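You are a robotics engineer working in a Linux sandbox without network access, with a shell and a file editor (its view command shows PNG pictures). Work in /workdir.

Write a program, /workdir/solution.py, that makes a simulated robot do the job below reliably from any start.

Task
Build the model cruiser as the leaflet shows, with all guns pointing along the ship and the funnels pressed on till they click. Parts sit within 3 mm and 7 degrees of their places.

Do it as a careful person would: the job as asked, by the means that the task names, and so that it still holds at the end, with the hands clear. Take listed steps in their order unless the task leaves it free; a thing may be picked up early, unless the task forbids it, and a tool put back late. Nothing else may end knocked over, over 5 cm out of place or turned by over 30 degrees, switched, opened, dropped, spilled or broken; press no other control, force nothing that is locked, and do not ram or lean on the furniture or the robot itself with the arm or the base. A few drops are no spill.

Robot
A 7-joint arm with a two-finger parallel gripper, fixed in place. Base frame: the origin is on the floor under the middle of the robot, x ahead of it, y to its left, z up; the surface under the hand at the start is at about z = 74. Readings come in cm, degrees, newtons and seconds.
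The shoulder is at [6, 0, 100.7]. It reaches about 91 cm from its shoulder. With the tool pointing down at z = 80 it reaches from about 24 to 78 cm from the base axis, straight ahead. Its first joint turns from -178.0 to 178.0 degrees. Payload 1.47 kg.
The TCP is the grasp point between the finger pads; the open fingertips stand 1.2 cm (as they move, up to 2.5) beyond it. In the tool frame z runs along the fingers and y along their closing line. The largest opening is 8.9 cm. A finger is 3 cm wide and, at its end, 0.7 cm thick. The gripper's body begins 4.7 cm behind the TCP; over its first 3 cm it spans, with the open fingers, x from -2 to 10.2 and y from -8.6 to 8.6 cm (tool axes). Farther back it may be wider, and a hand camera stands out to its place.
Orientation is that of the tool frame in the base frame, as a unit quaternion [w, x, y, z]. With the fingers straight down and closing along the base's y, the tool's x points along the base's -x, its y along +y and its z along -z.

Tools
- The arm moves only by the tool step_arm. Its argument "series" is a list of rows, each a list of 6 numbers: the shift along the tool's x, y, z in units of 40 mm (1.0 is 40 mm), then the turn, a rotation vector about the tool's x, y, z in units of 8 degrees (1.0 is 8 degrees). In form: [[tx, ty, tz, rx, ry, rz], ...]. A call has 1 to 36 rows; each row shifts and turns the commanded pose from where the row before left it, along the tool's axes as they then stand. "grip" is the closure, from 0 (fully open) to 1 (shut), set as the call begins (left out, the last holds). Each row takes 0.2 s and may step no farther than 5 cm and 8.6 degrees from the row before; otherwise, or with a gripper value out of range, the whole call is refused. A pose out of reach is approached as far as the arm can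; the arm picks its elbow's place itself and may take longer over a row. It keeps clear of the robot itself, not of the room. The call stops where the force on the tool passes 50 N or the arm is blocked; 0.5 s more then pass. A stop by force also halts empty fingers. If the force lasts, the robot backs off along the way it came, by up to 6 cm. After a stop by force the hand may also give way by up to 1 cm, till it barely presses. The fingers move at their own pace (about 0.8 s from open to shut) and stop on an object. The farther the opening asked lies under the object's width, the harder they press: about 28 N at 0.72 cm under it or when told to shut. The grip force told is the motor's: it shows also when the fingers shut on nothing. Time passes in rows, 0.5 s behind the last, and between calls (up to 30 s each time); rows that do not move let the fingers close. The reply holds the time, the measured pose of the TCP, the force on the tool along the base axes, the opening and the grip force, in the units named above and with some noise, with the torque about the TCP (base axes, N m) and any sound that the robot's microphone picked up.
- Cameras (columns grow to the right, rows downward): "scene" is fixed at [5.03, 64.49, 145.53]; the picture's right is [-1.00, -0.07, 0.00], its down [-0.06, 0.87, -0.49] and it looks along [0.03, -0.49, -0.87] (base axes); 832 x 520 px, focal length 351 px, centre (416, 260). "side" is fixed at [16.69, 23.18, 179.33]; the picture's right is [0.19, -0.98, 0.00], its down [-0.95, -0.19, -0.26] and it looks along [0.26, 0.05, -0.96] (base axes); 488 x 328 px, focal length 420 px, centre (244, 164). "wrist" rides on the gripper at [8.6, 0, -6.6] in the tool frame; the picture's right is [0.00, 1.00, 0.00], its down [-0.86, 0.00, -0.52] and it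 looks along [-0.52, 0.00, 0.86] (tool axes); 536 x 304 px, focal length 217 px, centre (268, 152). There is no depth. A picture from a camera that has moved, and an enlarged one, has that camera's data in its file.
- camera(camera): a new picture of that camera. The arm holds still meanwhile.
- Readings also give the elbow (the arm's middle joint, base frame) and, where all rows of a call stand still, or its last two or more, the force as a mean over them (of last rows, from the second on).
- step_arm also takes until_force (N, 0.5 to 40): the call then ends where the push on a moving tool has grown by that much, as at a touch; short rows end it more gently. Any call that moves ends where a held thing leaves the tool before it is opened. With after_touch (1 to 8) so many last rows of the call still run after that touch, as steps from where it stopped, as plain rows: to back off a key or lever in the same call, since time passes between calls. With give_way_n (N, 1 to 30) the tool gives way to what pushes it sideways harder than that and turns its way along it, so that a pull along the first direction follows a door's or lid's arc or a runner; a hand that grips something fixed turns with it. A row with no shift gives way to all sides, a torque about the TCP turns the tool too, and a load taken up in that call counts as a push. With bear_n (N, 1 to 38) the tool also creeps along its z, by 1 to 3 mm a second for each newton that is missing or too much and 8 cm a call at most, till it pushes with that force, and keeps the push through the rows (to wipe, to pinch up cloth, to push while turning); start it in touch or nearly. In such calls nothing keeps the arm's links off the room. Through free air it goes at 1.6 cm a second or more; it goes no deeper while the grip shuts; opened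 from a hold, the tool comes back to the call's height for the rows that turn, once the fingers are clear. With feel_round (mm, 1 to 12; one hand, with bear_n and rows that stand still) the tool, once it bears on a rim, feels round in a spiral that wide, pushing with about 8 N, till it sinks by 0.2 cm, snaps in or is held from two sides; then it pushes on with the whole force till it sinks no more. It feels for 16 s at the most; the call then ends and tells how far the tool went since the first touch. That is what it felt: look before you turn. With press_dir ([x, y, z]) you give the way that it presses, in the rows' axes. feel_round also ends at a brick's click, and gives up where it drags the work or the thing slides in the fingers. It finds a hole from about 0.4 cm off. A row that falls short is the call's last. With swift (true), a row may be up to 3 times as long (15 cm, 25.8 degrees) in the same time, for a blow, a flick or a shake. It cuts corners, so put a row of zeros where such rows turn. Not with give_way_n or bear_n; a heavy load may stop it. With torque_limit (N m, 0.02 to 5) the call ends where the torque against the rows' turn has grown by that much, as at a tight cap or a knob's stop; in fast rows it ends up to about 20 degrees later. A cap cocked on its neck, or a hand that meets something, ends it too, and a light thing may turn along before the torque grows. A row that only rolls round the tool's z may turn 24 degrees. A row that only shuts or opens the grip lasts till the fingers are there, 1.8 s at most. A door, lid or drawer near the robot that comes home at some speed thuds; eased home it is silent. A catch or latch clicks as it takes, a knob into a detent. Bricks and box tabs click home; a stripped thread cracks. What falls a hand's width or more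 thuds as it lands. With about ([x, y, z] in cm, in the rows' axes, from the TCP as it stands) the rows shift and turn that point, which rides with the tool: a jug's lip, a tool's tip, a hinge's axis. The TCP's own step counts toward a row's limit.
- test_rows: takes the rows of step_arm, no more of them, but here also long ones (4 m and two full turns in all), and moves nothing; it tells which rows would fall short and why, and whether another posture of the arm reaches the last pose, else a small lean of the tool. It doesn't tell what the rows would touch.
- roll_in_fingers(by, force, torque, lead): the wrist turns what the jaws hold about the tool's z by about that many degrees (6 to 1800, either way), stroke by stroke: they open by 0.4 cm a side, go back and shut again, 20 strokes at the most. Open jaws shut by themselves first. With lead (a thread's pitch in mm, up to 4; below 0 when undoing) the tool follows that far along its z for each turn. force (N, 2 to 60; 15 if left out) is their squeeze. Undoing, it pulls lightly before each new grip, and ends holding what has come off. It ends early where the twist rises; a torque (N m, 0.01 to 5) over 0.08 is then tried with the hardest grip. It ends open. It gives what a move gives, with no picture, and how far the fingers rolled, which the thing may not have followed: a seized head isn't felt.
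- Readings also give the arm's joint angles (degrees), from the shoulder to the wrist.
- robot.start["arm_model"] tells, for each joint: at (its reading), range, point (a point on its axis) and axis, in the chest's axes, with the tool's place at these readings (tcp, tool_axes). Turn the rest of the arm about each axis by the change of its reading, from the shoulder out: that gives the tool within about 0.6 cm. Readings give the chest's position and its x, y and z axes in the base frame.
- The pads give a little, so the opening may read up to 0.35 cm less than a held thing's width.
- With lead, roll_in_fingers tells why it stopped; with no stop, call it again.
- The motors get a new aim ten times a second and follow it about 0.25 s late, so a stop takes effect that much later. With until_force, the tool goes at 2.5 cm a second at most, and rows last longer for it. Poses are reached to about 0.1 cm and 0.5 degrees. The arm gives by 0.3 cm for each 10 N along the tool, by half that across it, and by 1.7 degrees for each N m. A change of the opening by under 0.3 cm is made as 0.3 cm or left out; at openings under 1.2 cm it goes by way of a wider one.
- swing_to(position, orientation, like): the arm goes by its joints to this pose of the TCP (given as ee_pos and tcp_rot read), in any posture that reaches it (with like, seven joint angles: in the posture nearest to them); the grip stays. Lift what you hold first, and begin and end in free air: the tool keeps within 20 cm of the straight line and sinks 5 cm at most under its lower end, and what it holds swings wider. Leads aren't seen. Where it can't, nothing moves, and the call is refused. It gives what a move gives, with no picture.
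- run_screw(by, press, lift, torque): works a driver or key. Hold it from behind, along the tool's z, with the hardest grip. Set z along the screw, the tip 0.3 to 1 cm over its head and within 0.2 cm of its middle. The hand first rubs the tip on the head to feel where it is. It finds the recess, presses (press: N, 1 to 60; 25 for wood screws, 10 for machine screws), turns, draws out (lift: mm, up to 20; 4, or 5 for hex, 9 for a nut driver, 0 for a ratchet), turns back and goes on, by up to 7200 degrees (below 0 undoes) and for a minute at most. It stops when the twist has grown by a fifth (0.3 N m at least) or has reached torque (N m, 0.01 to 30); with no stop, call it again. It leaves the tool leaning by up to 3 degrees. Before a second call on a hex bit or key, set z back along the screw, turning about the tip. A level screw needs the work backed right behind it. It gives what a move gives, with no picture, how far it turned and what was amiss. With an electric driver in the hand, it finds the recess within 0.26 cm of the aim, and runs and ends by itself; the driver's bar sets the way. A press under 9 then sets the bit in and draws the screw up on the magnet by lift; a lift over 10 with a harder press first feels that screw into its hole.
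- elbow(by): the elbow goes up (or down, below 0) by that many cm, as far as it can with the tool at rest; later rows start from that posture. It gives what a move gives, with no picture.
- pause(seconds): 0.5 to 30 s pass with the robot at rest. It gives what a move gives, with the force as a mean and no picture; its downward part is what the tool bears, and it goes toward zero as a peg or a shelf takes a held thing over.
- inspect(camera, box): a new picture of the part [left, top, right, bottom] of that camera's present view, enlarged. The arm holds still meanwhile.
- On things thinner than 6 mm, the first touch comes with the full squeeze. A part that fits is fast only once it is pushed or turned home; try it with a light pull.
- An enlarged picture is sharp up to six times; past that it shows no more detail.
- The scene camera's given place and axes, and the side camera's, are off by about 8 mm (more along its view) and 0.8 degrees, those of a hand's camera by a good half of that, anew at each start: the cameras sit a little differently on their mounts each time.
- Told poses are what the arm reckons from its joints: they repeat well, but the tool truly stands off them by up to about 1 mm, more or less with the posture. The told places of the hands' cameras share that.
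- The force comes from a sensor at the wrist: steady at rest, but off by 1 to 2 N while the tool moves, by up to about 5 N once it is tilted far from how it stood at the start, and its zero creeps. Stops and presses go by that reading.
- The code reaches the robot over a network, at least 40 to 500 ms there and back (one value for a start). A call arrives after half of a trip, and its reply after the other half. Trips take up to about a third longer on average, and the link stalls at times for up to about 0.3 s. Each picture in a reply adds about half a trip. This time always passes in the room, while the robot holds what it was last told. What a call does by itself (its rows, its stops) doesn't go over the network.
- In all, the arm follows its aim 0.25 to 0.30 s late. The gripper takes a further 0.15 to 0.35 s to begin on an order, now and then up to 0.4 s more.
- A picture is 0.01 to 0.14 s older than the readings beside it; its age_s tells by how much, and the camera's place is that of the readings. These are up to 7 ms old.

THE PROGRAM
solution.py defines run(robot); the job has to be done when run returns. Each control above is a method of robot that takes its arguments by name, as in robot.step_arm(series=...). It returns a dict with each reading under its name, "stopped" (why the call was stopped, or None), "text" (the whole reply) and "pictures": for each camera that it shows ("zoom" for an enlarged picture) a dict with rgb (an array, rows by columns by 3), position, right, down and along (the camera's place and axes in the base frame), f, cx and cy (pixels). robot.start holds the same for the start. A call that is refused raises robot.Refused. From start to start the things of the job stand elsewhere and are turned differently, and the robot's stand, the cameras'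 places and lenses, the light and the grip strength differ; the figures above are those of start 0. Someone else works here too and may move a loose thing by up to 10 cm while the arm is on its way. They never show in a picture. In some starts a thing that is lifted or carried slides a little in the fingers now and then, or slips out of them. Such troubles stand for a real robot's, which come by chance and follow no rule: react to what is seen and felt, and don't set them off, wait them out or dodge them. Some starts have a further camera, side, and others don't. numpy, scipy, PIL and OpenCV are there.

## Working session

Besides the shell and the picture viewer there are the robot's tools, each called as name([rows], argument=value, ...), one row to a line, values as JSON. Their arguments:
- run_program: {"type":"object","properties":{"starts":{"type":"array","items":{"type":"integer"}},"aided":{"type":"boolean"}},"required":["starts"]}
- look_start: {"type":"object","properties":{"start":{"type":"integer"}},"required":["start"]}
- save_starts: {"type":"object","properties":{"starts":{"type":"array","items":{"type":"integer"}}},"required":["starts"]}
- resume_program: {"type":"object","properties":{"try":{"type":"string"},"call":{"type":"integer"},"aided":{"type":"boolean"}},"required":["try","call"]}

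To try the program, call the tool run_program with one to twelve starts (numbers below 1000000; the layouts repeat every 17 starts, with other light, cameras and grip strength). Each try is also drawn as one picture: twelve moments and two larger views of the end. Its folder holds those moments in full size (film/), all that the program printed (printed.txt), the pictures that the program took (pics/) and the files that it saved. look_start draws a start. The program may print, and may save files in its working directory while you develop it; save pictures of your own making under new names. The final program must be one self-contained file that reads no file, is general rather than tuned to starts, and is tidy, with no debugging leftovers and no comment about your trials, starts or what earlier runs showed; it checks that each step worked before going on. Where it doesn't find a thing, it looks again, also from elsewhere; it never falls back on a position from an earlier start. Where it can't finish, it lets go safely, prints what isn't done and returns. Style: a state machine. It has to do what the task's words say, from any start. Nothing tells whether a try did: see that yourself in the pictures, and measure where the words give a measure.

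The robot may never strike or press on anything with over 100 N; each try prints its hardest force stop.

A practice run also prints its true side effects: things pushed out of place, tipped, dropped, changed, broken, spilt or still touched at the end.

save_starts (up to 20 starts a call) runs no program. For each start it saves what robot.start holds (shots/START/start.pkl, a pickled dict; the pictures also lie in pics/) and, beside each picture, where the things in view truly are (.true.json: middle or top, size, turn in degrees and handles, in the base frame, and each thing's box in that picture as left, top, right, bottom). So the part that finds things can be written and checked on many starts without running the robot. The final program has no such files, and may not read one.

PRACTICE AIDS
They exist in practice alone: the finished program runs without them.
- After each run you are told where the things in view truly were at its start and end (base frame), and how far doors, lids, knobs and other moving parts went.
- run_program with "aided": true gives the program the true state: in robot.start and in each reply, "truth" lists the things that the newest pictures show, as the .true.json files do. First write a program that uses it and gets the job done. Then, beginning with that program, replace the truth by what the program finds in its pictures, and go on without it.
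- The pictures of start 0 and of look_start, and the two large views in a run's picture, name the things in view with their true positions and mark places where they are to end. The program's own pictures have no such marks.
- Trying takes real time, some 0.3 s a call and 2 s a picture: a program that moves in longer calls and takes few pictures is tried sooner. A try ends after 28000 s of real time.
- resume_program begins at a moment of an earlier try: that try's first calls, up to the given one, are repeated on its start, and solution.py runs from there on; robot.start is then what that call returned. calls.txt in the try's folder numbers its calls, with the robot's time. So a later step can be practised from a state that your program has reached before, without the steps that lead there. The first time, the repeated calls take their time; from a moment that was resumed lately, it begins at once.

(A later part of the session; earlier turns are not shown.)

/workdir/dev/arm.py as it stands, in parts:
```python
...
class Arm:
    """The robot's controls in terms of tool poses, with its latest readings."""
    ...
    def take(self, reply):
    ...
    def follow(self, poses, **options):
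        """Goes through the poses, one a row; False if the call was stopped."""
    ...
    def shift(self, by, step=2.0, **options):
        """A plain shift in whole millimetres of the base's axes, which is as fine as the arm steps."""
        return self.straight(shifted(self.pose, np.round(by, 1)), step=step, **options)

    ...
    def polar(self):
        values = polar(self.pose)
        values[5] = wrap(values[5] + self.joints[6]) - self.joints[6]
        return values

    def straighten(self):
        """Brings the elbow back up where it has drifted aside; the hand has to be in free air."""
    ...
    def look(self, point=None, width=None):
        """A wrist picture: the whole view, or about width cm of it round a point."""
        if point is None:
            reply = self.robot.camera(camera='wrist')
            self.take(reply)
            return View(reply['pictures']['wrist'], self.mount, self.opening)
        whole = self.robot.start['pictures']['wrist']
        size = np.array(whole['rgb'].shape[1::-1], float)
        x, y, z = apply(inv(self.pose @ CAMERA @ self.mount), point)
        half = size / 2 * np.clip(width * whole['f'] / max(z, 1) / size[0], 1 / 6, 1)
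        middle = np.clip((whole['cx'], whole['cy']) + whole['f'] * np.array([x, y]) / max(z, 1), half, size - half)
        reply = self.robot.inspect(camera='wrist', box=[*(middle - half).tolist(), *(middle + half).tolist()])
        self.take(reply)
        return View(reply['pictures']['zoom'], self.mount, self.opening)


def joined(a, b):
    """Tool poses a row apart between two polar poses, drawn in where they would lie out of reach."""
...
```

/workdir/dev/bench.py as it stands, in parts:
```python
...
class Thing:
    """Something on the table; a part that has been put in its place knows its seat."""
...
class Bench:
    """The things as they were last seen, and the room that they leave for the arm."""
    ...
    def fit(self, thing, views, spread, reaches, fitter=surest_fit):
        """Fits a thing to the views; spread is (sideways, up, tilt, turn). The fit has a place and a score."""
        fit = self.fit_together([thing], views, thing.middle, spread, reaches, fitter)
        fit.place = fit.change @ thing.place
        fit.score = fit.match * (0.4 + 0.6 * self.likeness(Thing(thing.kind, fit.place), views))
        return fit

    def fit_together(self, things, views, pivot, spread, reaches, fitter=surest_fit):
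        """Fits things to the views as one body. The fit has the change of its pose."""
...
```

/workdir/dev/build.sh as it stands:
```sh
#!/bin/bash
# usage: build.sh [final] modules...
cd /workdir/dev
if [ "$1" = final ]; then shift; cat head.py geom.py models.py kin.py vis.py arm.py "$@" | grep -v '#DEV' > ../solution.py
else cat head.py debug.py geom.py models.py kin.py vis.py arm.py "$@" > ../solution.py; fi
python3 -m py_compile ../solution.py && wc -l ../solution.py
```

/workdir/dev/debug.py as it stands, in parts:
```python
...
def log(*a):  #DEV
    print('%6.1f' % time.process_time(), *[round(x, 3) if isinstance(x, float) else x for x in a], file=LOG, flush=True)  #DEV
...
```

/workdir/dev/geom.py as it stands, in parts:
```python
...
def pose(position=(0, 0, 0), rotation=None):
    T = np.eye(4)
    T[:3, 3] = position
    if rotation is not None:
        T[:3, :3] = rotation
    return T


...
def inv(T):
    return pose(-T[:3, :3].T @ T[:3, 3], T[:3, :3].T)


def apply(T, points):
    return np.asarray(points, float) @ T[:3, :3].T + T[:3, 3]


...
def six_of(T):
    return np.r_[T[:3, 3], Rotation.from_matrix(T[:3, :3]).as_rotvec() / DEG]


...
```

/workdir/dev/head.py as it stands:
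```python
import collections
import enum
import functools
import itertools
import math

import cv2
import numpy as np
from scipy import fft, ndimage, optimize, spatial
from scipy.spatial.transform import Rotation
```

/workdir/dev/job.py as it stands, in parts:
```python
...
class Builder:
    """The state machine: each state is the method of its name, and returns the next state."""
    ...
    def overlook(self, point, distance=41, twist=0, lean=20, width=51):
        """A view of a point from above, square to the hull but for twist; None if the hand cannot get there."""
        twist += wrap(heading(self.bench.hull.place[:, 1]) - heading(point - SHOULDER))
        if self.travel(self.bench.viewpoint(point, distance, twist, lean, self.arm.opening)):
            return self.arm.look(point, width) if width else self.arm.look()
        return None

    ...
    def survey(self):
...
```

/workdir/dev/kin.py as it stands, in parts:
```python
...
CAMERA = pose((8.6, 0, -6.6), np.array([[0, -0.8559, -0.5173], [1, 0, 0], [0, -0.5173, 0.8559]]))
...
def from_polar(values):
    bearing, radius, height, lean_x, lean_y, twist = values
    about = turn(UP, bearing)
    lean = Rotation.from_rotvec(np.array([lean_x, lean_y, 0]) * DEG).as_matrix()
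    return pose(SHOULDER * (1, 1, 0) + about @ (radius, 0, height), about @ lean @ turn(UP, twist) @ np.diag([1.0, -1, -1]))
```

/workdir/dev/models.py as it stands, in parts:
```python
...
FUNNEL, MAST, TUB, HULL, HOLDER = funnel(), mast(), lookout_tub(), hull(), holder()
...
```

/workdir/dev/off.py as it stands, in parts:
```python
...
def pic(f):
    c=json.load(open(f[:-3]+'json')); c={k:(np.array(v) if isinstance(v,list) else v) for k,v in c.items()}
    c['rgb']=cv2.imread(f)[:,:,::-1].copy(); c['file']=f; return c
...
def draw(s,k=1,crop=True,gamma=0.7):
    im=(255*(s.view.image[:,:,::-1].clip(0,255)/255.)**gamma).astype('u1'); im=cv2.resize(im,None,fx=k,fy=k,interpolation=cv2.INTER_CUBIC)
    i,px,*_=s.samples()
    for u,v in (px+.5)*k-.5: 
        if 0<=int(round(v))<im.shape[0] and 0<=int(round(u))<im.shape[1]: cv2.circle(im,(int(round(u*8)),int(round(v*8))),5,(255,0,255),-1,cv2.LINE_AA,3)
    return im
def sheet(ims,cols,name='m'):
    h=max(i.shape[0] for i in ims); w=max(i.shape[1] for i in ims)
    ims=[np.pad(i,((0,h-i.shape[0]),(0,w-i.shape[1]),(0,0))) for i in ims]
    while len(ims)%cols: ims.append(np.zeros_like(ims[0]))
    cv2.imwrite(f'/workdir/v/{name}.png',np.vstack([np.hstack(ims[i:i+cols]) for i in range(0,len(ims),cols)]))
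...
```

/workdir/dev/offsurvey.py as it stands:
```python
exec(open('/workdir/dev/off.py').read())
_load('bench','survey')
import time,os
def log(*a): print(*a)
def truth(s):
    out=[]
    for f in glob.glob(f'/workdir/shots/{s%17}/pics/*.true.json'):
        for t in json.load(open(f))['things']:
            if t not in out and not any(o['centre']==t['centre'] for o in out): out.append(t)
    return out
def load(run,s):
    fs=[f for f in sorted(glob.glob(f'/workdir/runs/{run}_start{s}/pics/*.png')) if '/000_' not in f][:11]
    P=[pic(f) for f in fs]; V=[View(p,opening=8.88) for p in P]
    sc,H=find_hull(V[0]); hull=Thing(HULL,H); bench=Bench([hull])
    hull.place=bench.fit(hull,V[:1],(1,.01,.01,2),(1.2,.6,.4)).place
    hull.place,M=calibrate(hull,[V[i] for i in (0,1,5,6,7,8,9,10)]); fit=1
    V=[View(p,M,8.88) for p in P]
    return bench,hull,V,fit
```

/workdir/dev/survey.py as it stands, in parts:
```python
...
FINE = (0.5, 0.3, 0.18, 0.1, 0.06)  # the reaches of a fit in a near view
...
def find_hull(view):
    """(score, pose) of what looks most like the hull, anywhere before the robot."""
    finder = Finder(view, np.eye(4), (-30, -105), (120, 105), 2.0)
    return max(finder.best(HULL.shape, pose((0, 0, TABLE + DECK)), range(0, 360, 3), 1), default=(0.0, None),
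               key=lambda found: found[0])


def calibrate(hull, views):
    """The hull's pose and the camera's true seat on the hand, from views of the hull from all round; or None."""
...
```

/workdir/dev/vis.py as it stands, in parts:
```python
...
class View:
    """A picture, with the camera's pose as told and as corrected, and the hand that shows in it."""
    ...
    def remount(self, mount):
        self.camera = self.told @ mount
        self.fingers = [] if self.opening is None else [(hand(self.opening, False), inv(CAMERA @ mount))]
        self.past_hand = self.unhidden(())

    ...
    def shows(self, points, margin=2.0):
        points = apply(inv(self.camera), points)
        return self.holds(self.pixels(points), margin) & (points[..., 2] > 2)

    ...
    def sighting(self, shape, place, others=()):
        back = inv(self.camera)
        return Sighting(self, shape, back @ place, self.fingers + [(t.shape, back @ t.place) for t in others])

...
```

```bash
cd /workdir && ls runs/014_start0 | head -30; head -20 runs/014_start0/calls.txt; cat runs/014_start0/pics/*_wrist.json | head -40; cat dev/xlib.py | head -50
```

```text
calls.txt
film
film.png
k001_pick.jpg
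k002_align.jpg
k003_align.jpg
k004_check.jpg
k005_pick.jpg
k006_align.jpg
k007_align.jpg
k008_block.jpg
k009_align.jpg
k010_check.jpg
k011_pick.jpg
k012_align.jpg
k013_align.jpg
k014_align.jpg
k015_block.jpg
k016_align.jpg
k017_check.jpg
k018_pick.jpg
k019_align.jpg
k020_align.jpg
k021_block.jpg
k022_align.jpg
k023_align.jpg
k024_check.jpg
k025_pick.jpg
k026_align.jpg
k027_align.jpg
1 8.2 s step_arm
2 10.5 s swing_to
3 10.6 s camera
4 14.5 s step_arm
5 14.6 s inspect
6 17.8 s step_arm
7 17.9 s inspect
8 21.2 s step_arm
9 21.3 s inspect
10 24.6 s step_arm
11 24.8 s inspect
12 27.9 s step_arm
13 28.0 s inspect
14 30.5 s step_arm
15 30.6 s inspect
16 32.3 s swing_to
17 37.7 s step_arm
18 37.9 s inspect
19 41.4 s step_arm
20 41.5 s inspect
{"position": [42.64, 4.7, 109.57], "right": [0.0024, 1.0, -0.0007], "down": [0.8559, -0.0017, 0.5173], "along": [0.5173, -0.0019, -0.8559], "f": 216.8, "cx": 268.0, "cy": 152.0, "age_s": 0.02}{"position": [49.03, 47.07, 120.03], "right": [0.7364, -0.6765, 0.0001], "down": [-0.6636, -0.7224, 0.1949], "along": [-0.1317, -0.1436, -0.9809], "f": 216.8, "cx": 268.0, "cy": 152.0, "age_s": 0.034}import numpy as np, pickle
from scipy.spatial.transform import Rotation as Rot
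D=np.pi/180
def rotz(a): return Rot.from_rotvec([0,0,a*D]).as_matrix()
def tool(psi,lean=0.0):
    return rotz(psi)@np.diag([-1.,1,-1])@Rot.from_rotvec([0,-lean*D,0]).as_matrix()
CAM=np.array([8.6,0,-6.6])
class X:
    def __init__(s,robot):
        s.r=robot; s.log=[]; s.take(robot.start)
    def take(s,r):
        s.last=r
        if 'ee_pos' in r:
            s.p=np.array(r['ee_pos'],float); q=r['tcp_rot']; s.R=Rot.from_quat([q[1],q[2],q[3],q[0]]).as_matrix()
        return r
    def rows(s,p,R,step=3.0,turn=7.0,p0=None,R0=None):
        p0=s.p if p0 is None else p0; R0=s.R if R0 is None else R0
        rv=Rot.from_matrix(R0.T@R).as_rotvec()
        n=max(1,int(np.ceil(max(np.linalg.norm(p-p0)/step,np.linalg.norm(rv)/D/turn))))
        out=[]; Rk=R0
        for i in range(n):
            out.append(list(Rk.T@(p-p0)/n/4)+list(rv/n/D/8)); Rk=Rk@Rot.from_rotvec(rv/n).as_matrix()
        return [[float(v) for v in r] for r in out]
    def go(s,p,R=None,step=3.0,say=False,**kw):
        p=np.array(p,float); R=s.R if R is None else R
        rows=s.rows(p,R,step)
        while rows:
            r=s.take(s.r.step_arm(series=rows[:36],**kw)); rows=rows[36:]
            if r['stopped']: print('stopped',r['stopped']); break
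        e=np.linalg.norm(s.p-p); a=Rot.from_matrix(s.R.T@R).magnitude()/D
        if say or e>0.3: print('go',p.round(2),'err',(s.p-p).round(2),'ang %.2f'%a,r['joint angles'],r['wrist_force'],r['gripper_width'])
        return r
    def view(s,target,psi,dist,lean=0):
        R=tool(psi,lean); along=R@np.array([-0.5173,0,0.8559])
        return s.go(np.array(target)-along*dist-R@CAM,R)
    def proj(s,P):
        c=s.p+s.R@CAM; v=s.R.T@(np.array(P)-c)
        z=v@[-0.5173,0,0.8559]; return np.array([268+216.8*v[1]/z,152+216.8*(v@[-0.8559,0,-0.5173])/z])
    def zoom(s,P,k,cam='wrist'):
        u=s.proj(P); w,h=268/k,152/k
        u=np.clip(u,[w,h],[536-w,304-h])
        return s.r.inspect(camera='wrist',box=[float(u[0]-w),float(u[1]-h),float(u[0]+w),float(u[1]+h)])
    def zoomfix(s,cam,P,k):
        c=s.r.start['pictures'][cam]; v=np.array(P)-c['position']; z=v@c['along']
        u=np.array([c['cx']+c['f']*(v@c['right'])/z,c['cy']+c['f']*(v@c['down'])/z]); w,h=c['cx']/k,c['cy']/k
        u=np.clip(u,[w,h],[2*c['cx']-w,2*c['cy']-h])
        return s.r.inspect(camera=cam,box=[float(u[0]-w),float(u[1]-h),float(u[0]+w),float(u[1]+h)])
```

```bash
cd /workdir && python3 - <<'E'
import re
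s=open('dev/arm.py').read()
s=s.replace("""            reply = self.robot.camera(camera='wrist')
            self.take(reply)
            return View(reply['pictures']['wrist'], self.mount, self.opening)
""","""            return View(self.robot.camera(camera='wrist')['pictures']['wrist'], self.mount, self.opening)
""").replace("""        self.take(reply)
        return View(reply['pictures']['zoom']""","""        return View(reply['pictures']['zoom']""")
open('dev/arm.py','w').write(s)
E
cat > dev/e4.py <<'E'
def run(robot):
    arm = Arm(robot)
    def rel(v): return six_of(inv(arm.pose @ CAMERA) @ v.told)
    np.set_printoptions(precision=3)
    print('start', rel(View(robot.start['pictures']['wrist'])))
    for k in range(5):
        goal = arm.polar() + (12 * (-1) ** k, 3 * (-1) ** k, -2 * (-1) ** k, 5, 0, 25 * (-1) ** k)
        arm.follow(joined(arm.polar(), goal))
        p0 = arm.pose
        vs = [arm.look() for _ in range(2)]
        print(k, 'after move', *[rel(v) for v in vs])
        arm.take(robot.pause(seconds=0.5))
        print('  pose drift', six_of(inv(p0) @ arm.pose), 'off goal', six_of(inv(from_polar(goal)) @ arm.pose))
        print('  after pause', rel(arm.look()))
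        p0 = arm.pose
        arm.take(robot.pause(seconds=0.5))
        print('  pose drift', six_of(inv(p0) @ arm.pose), rel(arm.look()))
        p0 = arm.pose
        arm.shift((0.2, -0.1, 0.3))
        print('  shift', arm.pose[:3, 3] - p0[:3, 3], rel(arm.look()))
        arm.take(robot.pause(seconds=0.5))
        print('  shift', arm.pose[:3, 3] - p0[:3, 3])
    r = robot.camera(camera='wrist'); print({k: v for k, v in r.items() if k != 'pictures'})
    r = robot.pause(seconds=0.5); print({k: v for k, v in r.items() if k != 'pictures'})
E
dev/build.sh "" e4.py
```

```text
850 ../solution.pycat: '': No such file or directory
```

run_program(starts=[6])

```text
start 6: the program ran to its end; ended at 35 s after 52 calls; force stops 0; side effects: none; picture: runs/016_start6/film.png
truly, at the start (base frame, cm): cruiser hull middle [51.9, 52.7, 78.3], turned -47.0 degrees; small turret middle [25.2, 67.4, 74.7], turned -3.0 degrees; small turret middle [11.2, 57.9, 74.7], turned -48.0 degrees; small turret middle [60.3, 25.9, 74.7], turned 81.0 degrees; small turret middle [40.5, 26.3, 74.7], turned -93.0 degrees; twin turret middle [26.0, 53.5, 74.8], turned -134.0 degrees; lifeboat middle [18.9, 63.0, 74.7], turned 177.0 degrees; twin turret middle [49.2, 19.1, 74.8], turned -15.0 degrees; lifeboat middle [44.2, 30.8, 74.7], turned 108.0 degrees; deckhouse middle [43.7, 45.1, 75.4], turned -52.0 degrees; bridge middle [14.0, 49.4, 75.0], turned 162.0 degrees; wheelhouse middle [29.9, 33.8, 74.9], turned 37.0 degrees; mast middle [52.1, 28.4, 80.5], turned -46.0 degrees; lookout tub middle [34.5, 39.1, 74.6], turned -69.0 degrees; mast middle [55.5, 31.7, 80.5], turned -46.0 degrees; lookout tub middle [28.4, 63.0, 74.6], turned 73.0 degrees
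truly, at the end (base frame, cm): cruiser hull middle [51.9, 52.7, 78.3], turned -47.0 degrees; small turret middle [25.2, 67.4, 74.7], turned -3.0 degrees; small turret middle [11.2, 57.9, 74.7], turned -48.0 degrees; small turret middle [60.3, 25.9, 74.7], turned 81.0 degrees; small turret middle [40.5, 26.3, 74.7], turned -93.0 degrees; twin turret middle [26.0, 53.5, 74.8], turned -134.0 degrees; lifeboat middle [18.9, 63.0, 74.7], turned 177.0 degrees; twin turret middle [49.2, 19.1, 74.8], turned -15.0 degrees; lifeboat middle [44.2, 30.8, 74.7], turned 108.0 degrees; deckhouse middle [43.7, 45.1, 75.4], turned -52.0 degrees; bridge middle [14.0, 49.4, 75.0], turned 162.0 degrees; wheelhouse middle [29.9, 33.8, 74.9], turned 37.0 degrees; mast middle [52.1, 28.4, 80.5], turned -46.0 degrees; lookout tub middle [34.5, 39.1, 74.6], turned -69.0 degrees; mast middle [55.5, 31.7, 80.5], turned -46.0 degrees; lookout tub middle [28.4, 63.0, 74.6], turned 73.0 degrees
fter pause [-0.056 -0.097 -0.073 -0.104  0.033 -0.007]
  pose drift [0. 0. 0. 0. 0. 0.] [-0.056 -0.097 -0.073 -0.107  0.033 -0.007]
  shift [ 0.22 -0.05  0.24] [-0.048 -0.078 -0.011 -0.117  0.031 -0.007]
  shift [ 0.2  -0.05  0.22]
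2 after move [-0.022 -0.096 -0.028 -0.011 -0.008 -0.049] [-0.028 -0.116 -0.014  0.014 -0.028 -0.031]
  pose drift [ 0.018 -0.025  0.041 -0.014 -0.005  0.108] off goal [ 0.043 -0.04  -0.101 -0.107 -0.019  0.16 ]
  after pause [-0.024 -0.071 -0.039  0.03  -0.02  -0.082]
  pose drift [0. 0. 0. 0. 0. 0.] [-0.024 -0.071 -0.039  0.03  -0.019 -0.084]
  shift [ 0.14 -0.07  0.3 ] [-0.043 -0.06  -0.038  0.028 -0.018 -0.058]
  shift [ 0.12 -0.06  0.28]
3 after move [-0.057 -0.067 -0.054 -0.067 -0.016 -0.06 ] [-0.047 -0.077 -0.056 -0.081 -0.003 -0.077]
  pose drift [ 0.022  0.01  -0.002  0.019  0.005 -0.113] off goal [-0.109  0.015 -0.048  0.243  0.068 -0.012]
  after pause [-0.033 -0.08  -0.046 -0.101 -0.021 -0.029]
  pose drift [0. 0. 0. 0. 0. 0.] [-0.033 -0.08  -0.046 -0.101 -0.018 -0.029]
  shift [ 0.23 -0.03  0.36] [-0.037 -0.071 -0.047 -0.052 -0.072 -0.055]
  shift [ 0.21 -0.05  0.32]
4 after move [-0.031 -0.074 -0.045  0.072 -0.104 -0.115] [-0.057 -0.092 -0.014  0.091 -0.135 -0.097]
  pose drift [ 0.008 -0.045  0.045  0.153  0.169  0.161] off goal [0.01  0.005 0.071 0.221 0.02  0.023]
  after pause [-0.067 -0.112 -0.033 -0.08   0.071 -0.119]
  pose drift [ 0.027 -0.005  0.008  0.     0.     0.   ] [-0.062 -0.085 -0.026 -0.076  0.065 -0.119]
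  shift [ 0.25 -0.07  0.31] [-0.044 -0.072 -0.077  0.063 -0.107 -0.15 ]
  shift [ 0.23 -0.08  0.29]
{'stopped': None, 'text': 'taken', 'taken': ''}
{'stopped': None, 'text': 't: 35.4\nee_pos: [8.0, 51.16, 101.27]\ntcp_rot: [-0.203, -0.31, 0.926, 0.072]\nwrist_force: [0.0, -0.2, 0.1]\nmean force: [-0.05, -0.27, 0.08]\nmoment: [0.03, -0.01, -0.01]\ngripper_width: 8.88\ngripper_force: 0.0\njoint angles: [74.8, 9.6, 2.5, 99.8, 24.6, 77.1, -146.7]\nelbow: [8.38, 9.72, 128.69]\nchest position: [-0.03, 0.01, 100.72]\nchest axes: [[1.0, 0.0, 0.0], [0.0, 1.0, 0.0], [0.0, 0.0, 1.0]]', 't': 35.4, 'ee_pos': [8.0, 51.16, 101.27], 'tcp_rot': [-0.203, -0.31, 0.926, 0.072], 'wrist_force': [0.0, -0.2, 0.1], 'mean force': [-0.05, -0.27, 0.08], 'moment': [0.03, -0.01, -0.01], 'gripper_width': 8.88, 'gripper_force': 0.0, 'joint angles': [74.8, 9.6, 2.5, 99.8, 24.6, 77.1, -146.7], 'elbow': [8.38, 9.72, 128.69], 'chest position': [-0.03, 0.01, 100.72], 'chest axes': [[1.0, 0.0, 0.0], [0.0, 1.0, 0.0], [0.0, 0.0, 1.0]]}
```

```bash
cd /workdir && cat > dev/e4.py <<'E'
def run(robot):
    arm = Arm(robot)
    def rel(v): return six_of(inv(arm.pose) @ v.told @ inv(CAMERA)), (v.told @ inv(CAMERA) - arm.pose)[:3, 3]
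    np.set_printoptions(precision=3)
    log('start', *rel(View(robot.start['pictures']['wrist'])))
    b = arm.polar()[0]
    for goal in [(b, 50, 100, 0, 0, 120), (b, 50, 100, 0, 0, 60), (b, 50, 100, 0, 0, 0), (b, 50, 100, 0, 0, -60), (b, 50, 100, 0, 0, -120), (b+30, 60, 100, 0, -30, -120), (b-30, 60, 100, 0, -30, 0), (b-30, 40, 100, 20, 0, 0)]:
        arm.follow(joined(arm.polar(), np.array(goal, float)))
        arm.straighten()
        arm.take(robot.pause(seconds=1.0))
        log('REL', *rel(arm.look()))
E
sed -i 's/^else cat head.py debug.py geom.py models.py kin.py vis.py arm.py "\$@"/else cat head.py debug.py geom.py models.py kin.py vis.py arm.py $@/' dev/build.sh; dev/build.sh e4.py
```

```text
837 ../solution.py
```

run_program(starts=[6,13])

```text
start 6: the program ran to its end; ended at 39 s after 26 calls; force stops 0; side effects: none; picture: runs/017_start6/film.png
truly, at the start (base frame, cm): cruiser hull middle [51.9, 52.7, 78.3], turned -47.0 degrees; small turret middle [25.2, 67.4, 74.7], turned -3.0 degrees; small turret middle [11.2, 57.9, 74.7], turned -48.0 degrees; small turret middle [60.3, 25.9, 74.7], turned 81.0 degrees; small turret middle [40.5, 26.3, 74.7], turned -93.0 degrees; twin turret middle [26.0, 53.5, 74.8], turned -134.0 degrees; lifeboat middle [18.9, 63.0, 74.7], turned 177.0 degrees; twin turret middle [49.2, 19.1, 74.8], turned -15.0 degrees; lifeboat middle [44.2, 30.8, 74.7], turned 108.0 degrees; deckhouse middle [43.7, 45.1, 75.4], turned -52.0 degrees; bridge middle [14.0, 49.4, 75.0], turned 162.0 degrees; wheelhouse middle [29.9, 33.8, 74.9], turned 37.0 degrees; mast middle [52.1, 28.4, 80.5], turned -46.0 degrees; lookout tub middle [34.5, 39.1, 74.6], turned -69.0 degrees; mast middle [55.5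, 31.7, 80.5], turned -46.0 degrees; lookout tub middle [28.4, 63.0, 74.6], turned 73.0 degrees
truly, at the end (base frame, cm): cruiser hull middle [51.9, 52.7, 78.3], turned -47.0 degrees; small turret middle [25.2, 67.4, 74.7], turned -3.0 degrees; small turret middle [11.2, 57.9, 74.7], turned -48.0 degrees; small turret middle [60.3, 25.9, 74.7], turned 81.0 degrees; small turret middle [40.5, 26.3, 74.7], turned -93.0 degrees; twin turret middle [26.0, 53.5, 74.8], turned -134.0 degrees; lifeboat middle [18.9, 63.0, 74.7], turned 177.0 degrees; twin turret middle [49.2, 19.1, 74.8], turned -15.0 degrees; lifeboat middle [44.2, 30.8, 74.7], turned 108.0 degrees; deckhouse middle [43.7, 45.1, 75.4], turned -52.0 degrees; bridge middle [14.0, 49.4, 75.0], turned 162.0 degrees; wheelhouse middle [29.9, 33.8, 74.9], turned 37.0 degrees; mast middle [52.1, 28.4, 80.5], turned -46.0 degrees; lookout tub middle [34.5, 39.1, 74.6], turned -69.0 degrees; mast middle [55.5, 31.7, 80.5], turned -46.0 degrees; lookout tub middle [28.4, 63.0, 74.6], turned 73.0 degrees

start 13: the program ran to its end; ended at 42 s after 24 calls; force stops 0; side effects: none; picture: runs/017_start13/film.png
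truly, at the start (base frame, cm): cruiser hull middle [44.2, 48.8, 78.3], turned -45.0 degrees; small turret middle [7.4, 48.9, 74.7], turned -161.0 degrees; small turret middle [19.9, 57.0, 74.7], turned 44.0 degrees; small turret middle [31.2, 36.7, 74.7], turned -90.0 degrees; small turret middle [70.6, 27.9, 74.7], turned -167.0 degrees; twin turret middle [14.7, 46.9, 74.8], turned -132.0 degrees; lifeboat middle [41.5, 64.6, 74.7], turned 172.0 degrees; twin turret middle [53.0, 24.7, 74.8], turned -75.0 degrees; lifeboat middle [33.0, 30.6, 74.7], turned -148.0 degrees; deckhouse middle [34.7, 43.5, 75.4], turned -49.0 degrees; bridge middle [29.8, 76.2, 75.0], turned -151.0 degrees; wheelhouse middle [24.9, 71.6, 74.9], turned 140.0 degrees; mast middle [59.2, 16.6, 80.5], turned -38.0 degrees; lookout tub middle [65.0, 41.1, 74.6], turned 173.0 degrees; mast middle [62.2, 20.4, 80.5], turned -38.0 degrees; lookout tub middle [18.8, 62.6, 74.6], turned -141.0 degrees
truly, at the end (base frame, cm): cruiser hull middle [44.2, 48.8, 78.3], turned -45.0 degrees; small turret middle [7.4, 48.9, 74.7], turned -161.0 degrees; small turret middle [19.9, 57.0, 74.7], turned 44.0 degrees; small turret middle [31.2, 36.7, 74.7], turned -90.0 degrees; small turret middle [70.6, 27.9, 74.7], turned -167.0 degrees; twin turret middle [14.7, 46.9, 74.8], turned -132.0 degrees; lifeboat middle [41.5, 64.6, 74.7], turned 172.0 degrees; twin turret middle [53.0, 24.7, 74.8], turned -75.0 degrees; lifeboat middle [33.0, 30.6, 74.7], turned -148.0 degrees; deckhouse middle [34.7, 43.5, 75.4], turned -49.0 degrees; bridge middle [29.8, 76.2, 75.0], turned -151.0 degrees; wheelhouse middle [24.9, 71.6, 74.9], turned 140.0 degrees; mast middle [59.2, 16.6, 80.5], turned -38.0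 degrees; lookout tub middle [65.0, 41.1, 74.6], turned 173.0 degrees; mast middle [62.2, 20.4, 80.5], turned -38.0 degrees; lookout tub middle [18.8, 62.6, 74.6], turned -141.0 degrees
```

```bash
cd /workdir && grep -h -E "REL|start" runs/017*/log.txt
```

```text
   0.7 start [ 0.061  0.051 -0.007  0.048  0.018 -0.043] [-0.061  0.051  0.007]
   0.7 REL [ 0.076  0.053 -0.031 -0.019  0.043 -0.019] [-0.072  0.06   0.031]
   0.7 REL [ 0.075 -0.001 -0.027  0.028  0.018 -0.121] [-0.033  0.068  0.028]
   0.8 REL [ 0.056 -0.025 -0.027 -0.047 -0.058 -0.069] [0.011 0.061 0.027]
   0.8 REL [ 0.001 -0.028 -0.017 -0.026 -0.094 -0.01 ] [0.003 0.028 0.017]
   0.8 REL [ 0.025  0.048 -0.012 -0.069  0.079 -0.034] [-0.032 -0.043  0.012]
   0.8 REL [-0.022  0.008 -0.007 -0.045 -0.022 -0.078] [-0.023  0.002  0.008]
   0.9 REL [ 0.032 -0.033 -0.064  0.078  0.08  -0.05 ] [-0.018  0.027  0.071]
   0.9 REL [ 0.029 -0.042 -0.019 -0.042 -0.09   0.   ] [0.012 0.043 0.033]
   0.5 start [ 0.068 -0.052 -0.004  0.022 -0.095 -0.068] [-0.068 -0.052  0.004]
   0.6 REL [ 0.098 -0.025 -0.004 -0.011 -0.048 -0.044] [-0.086 -0.052  0.004]
   0.6 REL [ 0.056 -0.001 -0.004 -0.    -0.057 -0.089] [-0.042  0.038  0.004]
   0.6 REL [ 0.05   0.027  0.009 -0.144 -0.013 -0.029] [ 0.038  0.043 -0.009]
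   0.6 REL [ 0.093  0.062  0.023 -0.033  0.156 -0.108] [ 0.107 -0.033 -0.023]
   0.7 REL [ 0.154  0.027  0.015  0.005  0.132 -0.047] [ 0.095 -0.125 -0.016]
   0.7 REL [ 0.111  0.035  0.001 -0.068  0.077 -0.051] [ 0.097 -0.048 -0.044]
   0.7 REL [ 0.05   0.069  0.013 -0.058  0.082 -0.037] [ 0.084 -0.011  0.013]
   0.7 REL [ 0.077  0.046  0.008 -0.098 -0.025 -0.025] [ 0.082  0.028 -0.022]
```

```bash
cd /workdir && cat > dev/e4.py <<'E'
def run(robot):
    b = Builder(robot)
    rec = []
    old = b.arm.look
    def look(*a):
        b.arm.take(robot.pause(seconds=0.5))
        v = old(*a)
        rec.append((v, b.arm.pose))
        return v
    b.arm.look = look
    b.find_hull()
    global find_things
    find_things = lambda *a: None
    b.survey()
    hull = b.bench.hull
    views = [(v, p) for v, p in rec if v.shows(apply(hull.place, hull.shape.points)).mean() > 0.25]
    told = [v.told for v, p in views]
    for name in ('told', 'reading', 'mixed', 'mean'):
        for (v, p), t in zip(views, told):
            r = p @ CAMERA
            v.told = t if name == 'told' else r if name == 'reading' else pose((pose(p[:3, 3], t[:3, :3] @ CAMERA[:3, :3].T) @ CAMERA)[:3, 3], t[:3, :3]) if name == 'mixed' else pose((t[:3, 3] + r[:3, 3]) / 2, t[:3, :3])
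            v.remount(b.arm.mount)
        log(name); calibrate(hull, [v for v, p in views])
    # small steps
    b.overlook(apply(hull.place, (-13, 0, 0)), 18, 0, 0, 20)
    np.set_printoptions(precision=3)
    P = []
    for by in [(0, 0, 0), (.1, 0, 0), (.1, 0, 0), (0, .1, 0), (0, .1, 0), (-.2, 0, 0), (0, -.2, 0), (0, 0, .5), (0, 0, .5), (0, 0, -1), (.3, .3, 0), (-.3, -.3, 0)]:
        b.arm.shift(by)
        v = b.arm.look(apply(hull.place, (-13, 0, 0)), 16)
        v.told = v.told
        pivot = apply(hull.place, (-13, 0, 0))
        f = b.bench.fit_together([hull], [v], pivot, (.3, .3, .01, .01), FINE)
        P.append((v.told[:3, 3] - f.values[:3], v.told[:3, 3], b.arm.pose[:3, 3]))
        log('STEP', by, 'vision', P[-1][0] - P[0][0], 'told', P[-1][1] - P[0][1], 'reading', P[-1][2] - P[0][2])
E
dev/build.sh bench.py survey.py plan.py job.py e4.py
```

```text
1786 ../solution.py
```

run_program(starts=[6,13,22])

```text
start 6: the program ran to its end; ended at 102 s after 75 calls; force stops 0; side effects: none; picture: runs/018_start6/film.png
truly, at the start (base frame, cm): cruiser hull middle [51.9, 52.7, 78.3], turned -47.0 degrees; small turret middle [25.2, 67.4, 74.7], turned -3.0 degrees; small turret middle [11.2, 57.9, 74.7], turned -48.0 degrees; small turret middle [60.3, 25.9, 74.7], turned 81.0 degrees; small turret middle [40.5, 26.3, 74.7], turned -93.0 degrees; twin turret middle [26.0, 53.5, 74.8], turned -134.0 degrees; lifeboat middle [18.9, 63.0, 74.7], turned 177.0 degrees; twin turret middle [49.2, 19.1, 74.8], turned -15.0 degrees; lifeboat middle [44.2, 30.8, 74.7], turned 108.0 degrees; deckhouse middle [43.7, 45.1, 75.4], turned -52.0 degrees; bridge middle [14.0, 49.4, 75.0], turned 162.0 degrees; wheelhouse middle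 [29.9, 33.8, 74.9], turned 37.0 degrees; mast middle [52.1, 28.4, 80.5], turned -46.0 degrees; lookout tub middle [34.5, 39.1, 74.6], turned -69.0 degrees; mast middle [55.5, 31.7, 80.5], turned -46.0 degrees; lookout tub middle [28.4, 63.0, 74.6], turned 73.0 degrees
truly, at the end (base frame, cm): cruiser hull middle [51.9, 52.7, 78.3], turned -47.0 degrees; small turret middle [25.2, 67.4, 74.7], turned -3.0 degrees; small turret middle [60.3, 25.9, 74.7], turned 81.0 degrees; small turret middle [40.5, 26.3, 74.7], turned -93.0 degrees; twin turret middle [26.0, 53.5, 74.8], turned -134.0 degrees; lifeboat middle [18.9, 63.0, 74.7], turned 177.0 degrees; twin turret middle [49.2, 19.1, 74.8], turned -15.0 degrees; lifeboat middle [44.2, 30.8, 74.7], turned 108.0 degrees; deckhouse middle [43.7, 45.1, 75.4], turned -52.0 degrees; bridge middle [14.0, 49.4, 75.0], turned 162.0 degrees; wheelhouse middle [29.9, 33.8, 74.9], turned 37.0 degrees; mast middle [52.1, 28.4, 80.5], turned -46.0 degrees; lookout tub middle [34.5, 39.1, 74.6], turned -69.0 degrees; mast middle [55.5, 31.7, 80.5], turned -46.0 degrees; lookout tub middle [28.4, 63.0, 74.6], turned 73.0 degrees; funnel middle [20.8, 56.0, 75.2], turned -131.0 degrees

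start 13: the program ran to its end; ended at 111 s after 73 calls; force stops 0; side effects: none; picture: runs/018_start13/film.png
truly, at the start (base frame, cm): cruiser hull middle [44.2, 48.8, 78.3], turned -45.0 degrees; small turret middle [7.4, 48.9, 74.7], turned -161.0 degrees; small turret middle [19.9, 57.0, 74.7], turned 44.0 degrees; small turret middle [31.2, 36.7, 74.7], turned -90.0 degrees; small turret middle [70.6, 27.9, 74.7], turned -167.0 degrees; twin turret middle [14.7, 46.9, 74.8], turned -132.0 degrees; lifeboat middle [41.5, 64.6, 74.7], turned 172.0 degrees; twin turret middle [53.0, 24.7, 74.8], turned -75.0 degrees; lifeboat middle [33.0, 30.6, 74.7], turned -148.0 degrees; deckhouse middle [34.7, 43.5, 75.4], turned -49.0 degrees; bridge middle [29.8, 76.2, 75.0], turned -151.0 degrees; wheelhouse middle [24.9, 71.6, 74.9], turned 140.0 degrees; mast middle [59.2, 16.6, 80.5], turned -38.0 degrees; lookout tub middle [65.0, 41.1, 74.6], turned 173.0 degrees; mast middle [62.2, 20.4, 80.5], turned -38.0 degrees; lookout tub middle [18.8, 62.6, 74.6], turned -141.0 degrees
truly, at the end (base frame, cm): cruiser hull middle [44.2, 48.8, 78.3], turned -45.0 degrees; small turret middle [7.4, 48.9, 74.7], turned -161.0 degrees; small turret middle [19.9, 57.0, 74.7], turned 44.0 degrees; small turret middle [31.2, 36.7, 74.7], turned -90.0 degrees; small turret middle [70.6, 27.9, 74.7], turned -167.0 degrees; twin turret middle [14.7, 46.9, 74.8], turned -132.0 degrees; lifeboat middle [41.5, 64.6, 74.7], turned 172.0 degrees; twin turret middle [53.0, 24.7, 74.8], turned -75.0 degrees; lifeboat middle [33.0, 30.6, 74.7], turned -148.0 degrees; deckhouse middle [34.7, 43.5, 75.4], turned -49.0 degrees; bridge middle [29.8, 76.2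, 75.0], turned -151.0 degrees; wheelhouse middle [24.9, 71.6, 74.9], turned 140.0 degrees; mast middle [59.2, 16.6, 80.5], turned -38.0 degrees; lookout tub middle [65.0, 41.1, 74.6], turned 173.0 degrees; mast middle [62.2, 20.4, 80.5], turned -38.0 degrees; lookout tub middle [18.8, 62.6, 74.6], turned -141.0 degrees

start 22: the program ran to its end; ended at 110 s after 73 calls; force stops 0; side effects: none; picture: runs/018_start22/film.png
truly, at the start (base frame, cm): cruiser hull middle [51.3, 48.8, 78.3], turned -45.0 degrees; small turret middle [32.6, 46.1, 74.7], turned -48.0 degrees; small turret middle [26.7, 67.9, 74.7], turned 46.0 degrees; small turret middle [45.5, 23.2, 74.7], turned 51.0 degrees; small turret middle [37.2, 27.9, 74.7], turned 11.0 degrees; twin turret middle [35.4, 78.5, 74.8], turned -140.0 degrees; lifeboat middle [19.4, 43.5, 74.7], turned 28.0 degrees; twin turret middle [30.0, 36.6, 74.8], turned 59.0 degrees; lifeboat middle [53.2, 9.9, 74.7], turned 168.0 degrees; deckhouse middle [43.8, 35.9, 75.4], turned -43.0 degrees; bridge middle [25.6, 56.1, 75.0], turned -71.0 degrees; wheelhouse middle [32.1, 54.5, 74.9], turned -21.0 degrees; mast middle [72.5, 25.3, 80.5], turned -29.0 degrees; lookout tub middle [49.3, 17.8, 74.6], turned 157.0 degrees; mast middle [74.8, 29.5, 80.5], turned -29.0 degrees; lookout tub middle [16.2, 47.9, 74.6], turned 82.0 degrees
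truly, at the end (base frame, cm): cruiser hull middle [51.3, 48.8, 78.3], turned -45.0 degrees; small turret middle [32.6, 46.1, 74.7], turned -48.0 degrees; small turret middle [26.7, 67.9, 74.7], turned 46.0 degrees; small turret middle [45.5, 23.2, 74.7], turned 51.0 degrees; small turret middle [37.2, 27.9, 74.7], turned 11.0 degrees; twin turret middle [35.4, 78.5, 74.8], turned -140.0 degrees; lifeboat middle [19.4, 43.5, 74.7], turned 28.0 degrees; twin turret middle [30.0, 36.6, 74.8], turned 59.0 degrees; lifeboat middle [53.2, 9.9, 74.7], turned 168.0 degrees; deckhouse middle [43.8, 35.9, 75.4], turned -43.0 degrees; bridge middle [25.6, 56.1, 75.0], turned -71.0 degrees; wheelhouse middle [32.1, 54.5, 74.9], turned -21.0 degrees; mast middle [72.5, 25.3, 80.5], turned -29.0 degrees; lookout tub middle [49.3, 17.8, 74.6], turned 157.0 degrees; mast middle [74.8, 29.5, 80.5], turned -29.0 degrees; lookout tub middle [16.2, 47.9, 74.6], turned 82.0 degrees
```

```bash
cd /workdir && grep -h -E "calibrate|STEP|told|reading|mixed|mean" runs/018*/log.txt
```

```text
   4.4 calibrate 8 0.365 [-0.69  0.32 -0.02 -0.15 -0.37 -0.33  0.4   0.21 -0.43  0.15]
   4.4 told
   5.2 calibrate 8 0.345 [-0.    0.   -0.   -0.   -0.37 -0.33  0.4   0.21 -0.43  0.14]
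   5.2 reading
   6.1 calibrate 8 0.375 [ 0.05  0.03 -0.02 -0.02 -0.37 -0.34  0.37  0.27 -0.4   0.1 ]
   6.1 mixed
   6.9 calibrate 8 0.45 [ 0.05  0.01 -0.02 -0.02 -0.34 -0.33  0.37  0.28 -0.49  0.17]
   6.9 mean
   7.8 calibrate 8 0.429 [ 0.02  0.   -0.02 -0.01 -0.35 -0.33  0.39  0.25 -0.47  0.16]
   7.9 STEP (0, 0, 0) vision [0. 0. 0.] told [0. 0. 0.] reading [0. 0. 0.]
   8.0 STEP (0.1, 0, 0) vision [ 0.146 -0.002  0.003] told [0.12 0.01 0.  ] reading [ 0.16 -0.02  0.01]
   8.1 STEP (0.1, 0, 0) vision [ 0.143 -0.003  0.   ] told [0.12 0.01 0.  ] reading [ 0.16 -0.02  0.  ]
   8.2 STEP (0, 0.1, 0) vision [0.209 0.073 0.005] told [ 0.22  0.06 -0.01] reading [0.22 0.06 0.03]
   8.3 STEP (0, 0.1, 0) vision [0.184 0.22  0.05 ] told [0.17 0.22 0.04] reading [0.19 0.21 0.05]
   8.4 STEP (-0.2, 0, 0) vision [0.012 0.19  0.041] told [0.01 0.18 0.04] reading [0.03 0.17 0.05]
   8.5 STEP (0, -0.2, 0) vision [-0.009  0.004  0.028] told [-0.02  0.    0.02] reading [ 0.01 -0.02  0.05]
   8.6 STEP (0, 0, 0.5) vision [-0.014 -0.014  0.543] told [-0.01 -0.02  0.54] reading [ 0.   -0.04  0.54]
   8.7 STEP (0, 0, 0.5) vision [-0.016 -0.042  1.003] told [-0.02 -0.07  1.01] reading [-0.01 -0.07  1.01]
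   8.8 STEP (0, 0, -1) vision [-0.012 -0.026  0.089] told [-0.02 -0.03  0.06] reading [ 0.   -0.05  0.08]
   8.9 STEP (0.3, 0.3, 0) vision [0.263 0.293 0.054] told [0.24 0.28 0.04] reading [0.28 0.25 0.07]
   9.0 STEP (-0.3, -0.3, 0) vision [-0.005 -0.005  0.052] told [-0.02 -0.01  0.06] reading [ 0.02 -0.04  0.05]
   4.5 calibrate 8 5.079 [-0.26 -0.02 -0.19  0.03  0.26  0.39 -0.61  0.52 -0.59 -0.14]
   4.5 told
   5.3 calibrate 8 4.845 [-0.    0.   -0.07 -0.    0.26  0.31 -0.56  0.42 -0.6  -0.15]
   5.3 reading
   6.1 calibrate 8 5.98 [-0.02  0.05 -0.09  0.    0.28  0.28 -0.59  0.42 -0.65 -0.2 ]
   6.1 mixed
   6.8 calibrate 8 5.207 [-0.03  0.03 -0.03 -0.01  0.24  0.29 -0.64  0.39 -0.58 -0.14]
   6.8 mean
   7.6 calibrate 8 4.89 [-0.01  0.01 -0.04 -0.01  0.25  0.3  -0.6   0.4  -0.58 -0.13]
   7.7 STEP (0, 0, 0) vision [0. 0. 0.] told [0. 0. 0.] reading [0. 0. 0.]
   7.8 STEP (0.1, 0, 0) vision [ 0.107 -0.003 -0.003] told [0.12 0.   0.  ] reading [0.1  0.03 0.02]
   7.9 STEP (0.1, 0, 0) vision [ 0.205  0.008 -0.005] told [ 0.21  0.02 -0.01] reading [ 0.18  0.02 -0.01]
   8.0 STEP (0, 0.1, 0) vision [ 0.205  0.009 -0.006] told [ 0.21  0.02 -0.01] reading [ 0.18  0.02 -0.01]
   8.1 STEP (0, 0.1, 0) vision [0.215 0.139 0.015] told [0.21 0.14 0.  ] reading [0.22 0.13 0.01]
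   8.2 STEP (-0.2, 0, 0) vision [-0.027  0.209 -0.002] told [-0.02  0.21 -0.02] reading [-0.02  0.21 -0.01]
   8.3 STEP (0, -0.2, 0) vision [-0.024 -0.026 -0.022] told [-0.03 -0.02 -0.02] reading [-0.03 -0.01 -0.03]
   8.4 STEP (0, 0, 0.5) vision [-0.04  -0.053  0.52 ] told [-0.01 -0.05  0.53] reading [-0.02 -0.03  0.51]
   8.5 STEP (0, 0, 0.5) vision [-0.011 -0.042  1.014] told [ 0.   -0.03  0.99] reading [-0.02 -0.04  1.02]
   8.6 STEP (0, 0, -1) vision [-0.033 -0.037  0.013] told [-0.03 -0.02  0.01] reading [-0.05 -0.04  0.01]
   8.7 STEP (0.3, 0.3, 0) vision [0.276 0.198 0.03 ] told [0.29 0.21 0.03] reading [0.27 0.2  0.  ]
   8.8 STEP (-0.3, -0.3, 0) vision [-0.007 -0.025  0.014] told [0.01 0.   0.02] reading [ 0.01 -0.01  0.03]
   4.4 calibrate 8 0.595 [-0.48 -0.17 -0.01 -0.45 -0.32  0.49 -0.42  0.49 -0.22  0.45]
   4.4 told
   5.3 calibrate 8 0.573 [ 0.   -0.    0.01 -0.   -0.32  0.51 -0.44  0.51 -0.22  0.45]
   5.3 reading
   6.2 calibrate 8 0.988 [-0.08  0.    0.03  0.02 -0.27  0.47 -0.51  0.57 -0.27  0.36]
   6.2 mixed
   7.0 calibrate 8 0.44 [-0.07  0.01 -0.02  0.02 -0.25  0.43 -0.46  0.53 -0.32  0.4 ]
   7.0 mean
   7.9 calibrate 8 0.481 [-0.03  0.01 -0.01  0.01 -0.28  0.47 -0.44  0.52 -0.27  0.42]
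   8.0 STEP (0, 0, 0) vision [0. 0. 0.] told [0. 0. 0.] reading [0. 0. 0.]
   8.1 STEP (0.1, 0, 0) vision [ 0.092  0.028 -0.001] told [ 0.09  0.01 -0.01] reading [0.12 0.01 0.  ]
   8.2 STEP (0.1, 0, 0) vision [ 0.215 -0.047 -0.001] told [ 0.22 -0.07 -0.02] reading [ 0.23 -0.05  0.03]
   8.3 STEP (0, 0.1, 0) vision [0.191 0.052 0.002] told [ 0.21  0.05 -0.02] reading [0.19 0.04 0.01]
   8.4 STEP (0, 0.1, 0) vision [0.177 0.168 0.012] told [ 0.16  0.13 -0.02] reading [0.17 0.17 0.03]
   8.5 STEP (-0.2, 0, 0) vision [-0.023  0.206  0.015] told [-0.02  0.18  0.01] reading [-0.02  0.2   0.03]
   8.6 STEP (0, -0.2, 0) vision [ 0.023 -0.009  0.002] told [ 0.01 -0.04 -0.02] reading [ 0.03 -0.04  0.02]
   8.7 STEP (0, 0, 0.5) vision [ 0.009 -0.029  0.515] told [ 0.02 -0.06  0.49] reading [ 0.02 -0.06  0.53]
   8.8 STEP (0, 0, 0.5) vision [ 0.035 -0.02   0.986] told [ 0.03 -0.05  0.98] reading [ 0.04 -0.01  1.  ]
   8.9 STEP (0, 0, -1) vision [ 0.046  0.005 -0.1  ] told [ 0.04 -0.01 -0.12] reading [ 0.05 -0.01 -0.07]
   9.0 STEP (0.3, 0.3, 0) vision [ 0.287  0.275 -0.029] told [ 0.3   0.26 -0.02] reading [0.3  0.26 0.01]
   9.0 STEP (-0.3, -0.3, 0) vision [ 0.049  0.009 -0.018] told [ 0.03 -0.01 -0.04] reading [ 0.05  0.   -0.02]
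```

```bash
cd /workdir && cat > /tmp/t12.py <<'E'
exec(open('/workdir/dev/offsurvey.py').read())
import sys
run,s=sys.argv[1],int(sys.argv[2])
fs=[f for f in sorted(glob.glob(f'/workdir/runs/{run}_start{s}/pics/*.png')) if '/000_' not in f][:11]
V=[View(pic(f),opening=8.88) for f in fs]
sc,H=find_hull(V[0]); hull=Thing(HULL,H); bench=Bench([hull])
hull.place=bench.fit(hull,V[:1],(1,.01,.01,2),(1.2,.6,.4)).place
W=[v for v in V if v.shows(apply(hull.place,hull.shape.points)).mean()>.25]
P,M=calibrate(hull,W); hull.place=P
ims=[]
for v in W:
    v.remount(M)
    f=Bench().fit(hull,[v],(0.5,.7,.7,1),FINE); print(round(f.match,2),f.values)
    ims.append(draw(v.sighting(hull.shape,f.place)))
sheet(ims,3)
E
python3 /tmp/t12.py 018 13
```

```text
calibrate 8 0.36484006877494385 [-0.695  0.32  -0.025 -0.153 -0.372 -0.326  0.396  0.211 -0.426  0.146]
0.88 [ 0.023  0.012  0.127 -0.103  0.149 -0.046]
0.95 [-0.004  0.001  0.068 -0.079  0.002 -0.007]
0.93 [-0.014 -0.     0.024 -0.038  0.08  -0.026]
0.91 [-0.007 -0.003 -0.016 -0.26  -0.017  0.001]
0.94 [ 0.003 -0.001 -0.008 -0.057 -0.108 -0.018]
0.92 [ 0.018  0.005 -0.002 -0.157 -0.026 -0.09 ]
0.94 [ 0.036 -0.003 -0.071  0.056 -0.188 -0.001]
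0.85 [ 0.005 -0.001  0.014 -0.082 -0.109 -0.002]
```

```bash
cd /workdir && python3 /tmp/t12.py 018 22; cat runs/018_start22/pics/000_wrist.json
```

```text
calibrate 8 5.078646004118232 [-0.258 -0.023 -0.186  0.031  0.255  0.39  -0.613  0.515 -0.589 -0.137]
0.91 [ 0.028  0.083  0.191  0.165  0.118 -0.025]
0.96 [-0.047  0.125  0.007  0.353 -0.116  0.076]
0.95 [ 0.148 -0.061  0.176  0.316  0.029 -0.245]
0.92 [ 0.027 -0.042  0.09   0.442 -0.038 -0.142]
0.95 [-0.     0.007  0.191  0.058 -0.828 -0.137]
0.94 [ 0.131 -0.042 -0.054 -0.303 -0.815 -0.27 ]
0.95 [ 0.009 -0.016  0.005 -0.199 -0.198  0.055]
0.9 [-0.054  0.008  0.143 -0.222 -0.355 -0.019]
{"position": [6.89, 34.67, 118.35], "right": [-0.0, 1.0, 0.0066], "down": [0.8539, -0.0035, 0.5205], "along": [0.5205, 0.0057, -0.8539], "f": 216.8, "cx": 268.0, "cy": 152.0, "age_s": 0.028}
```

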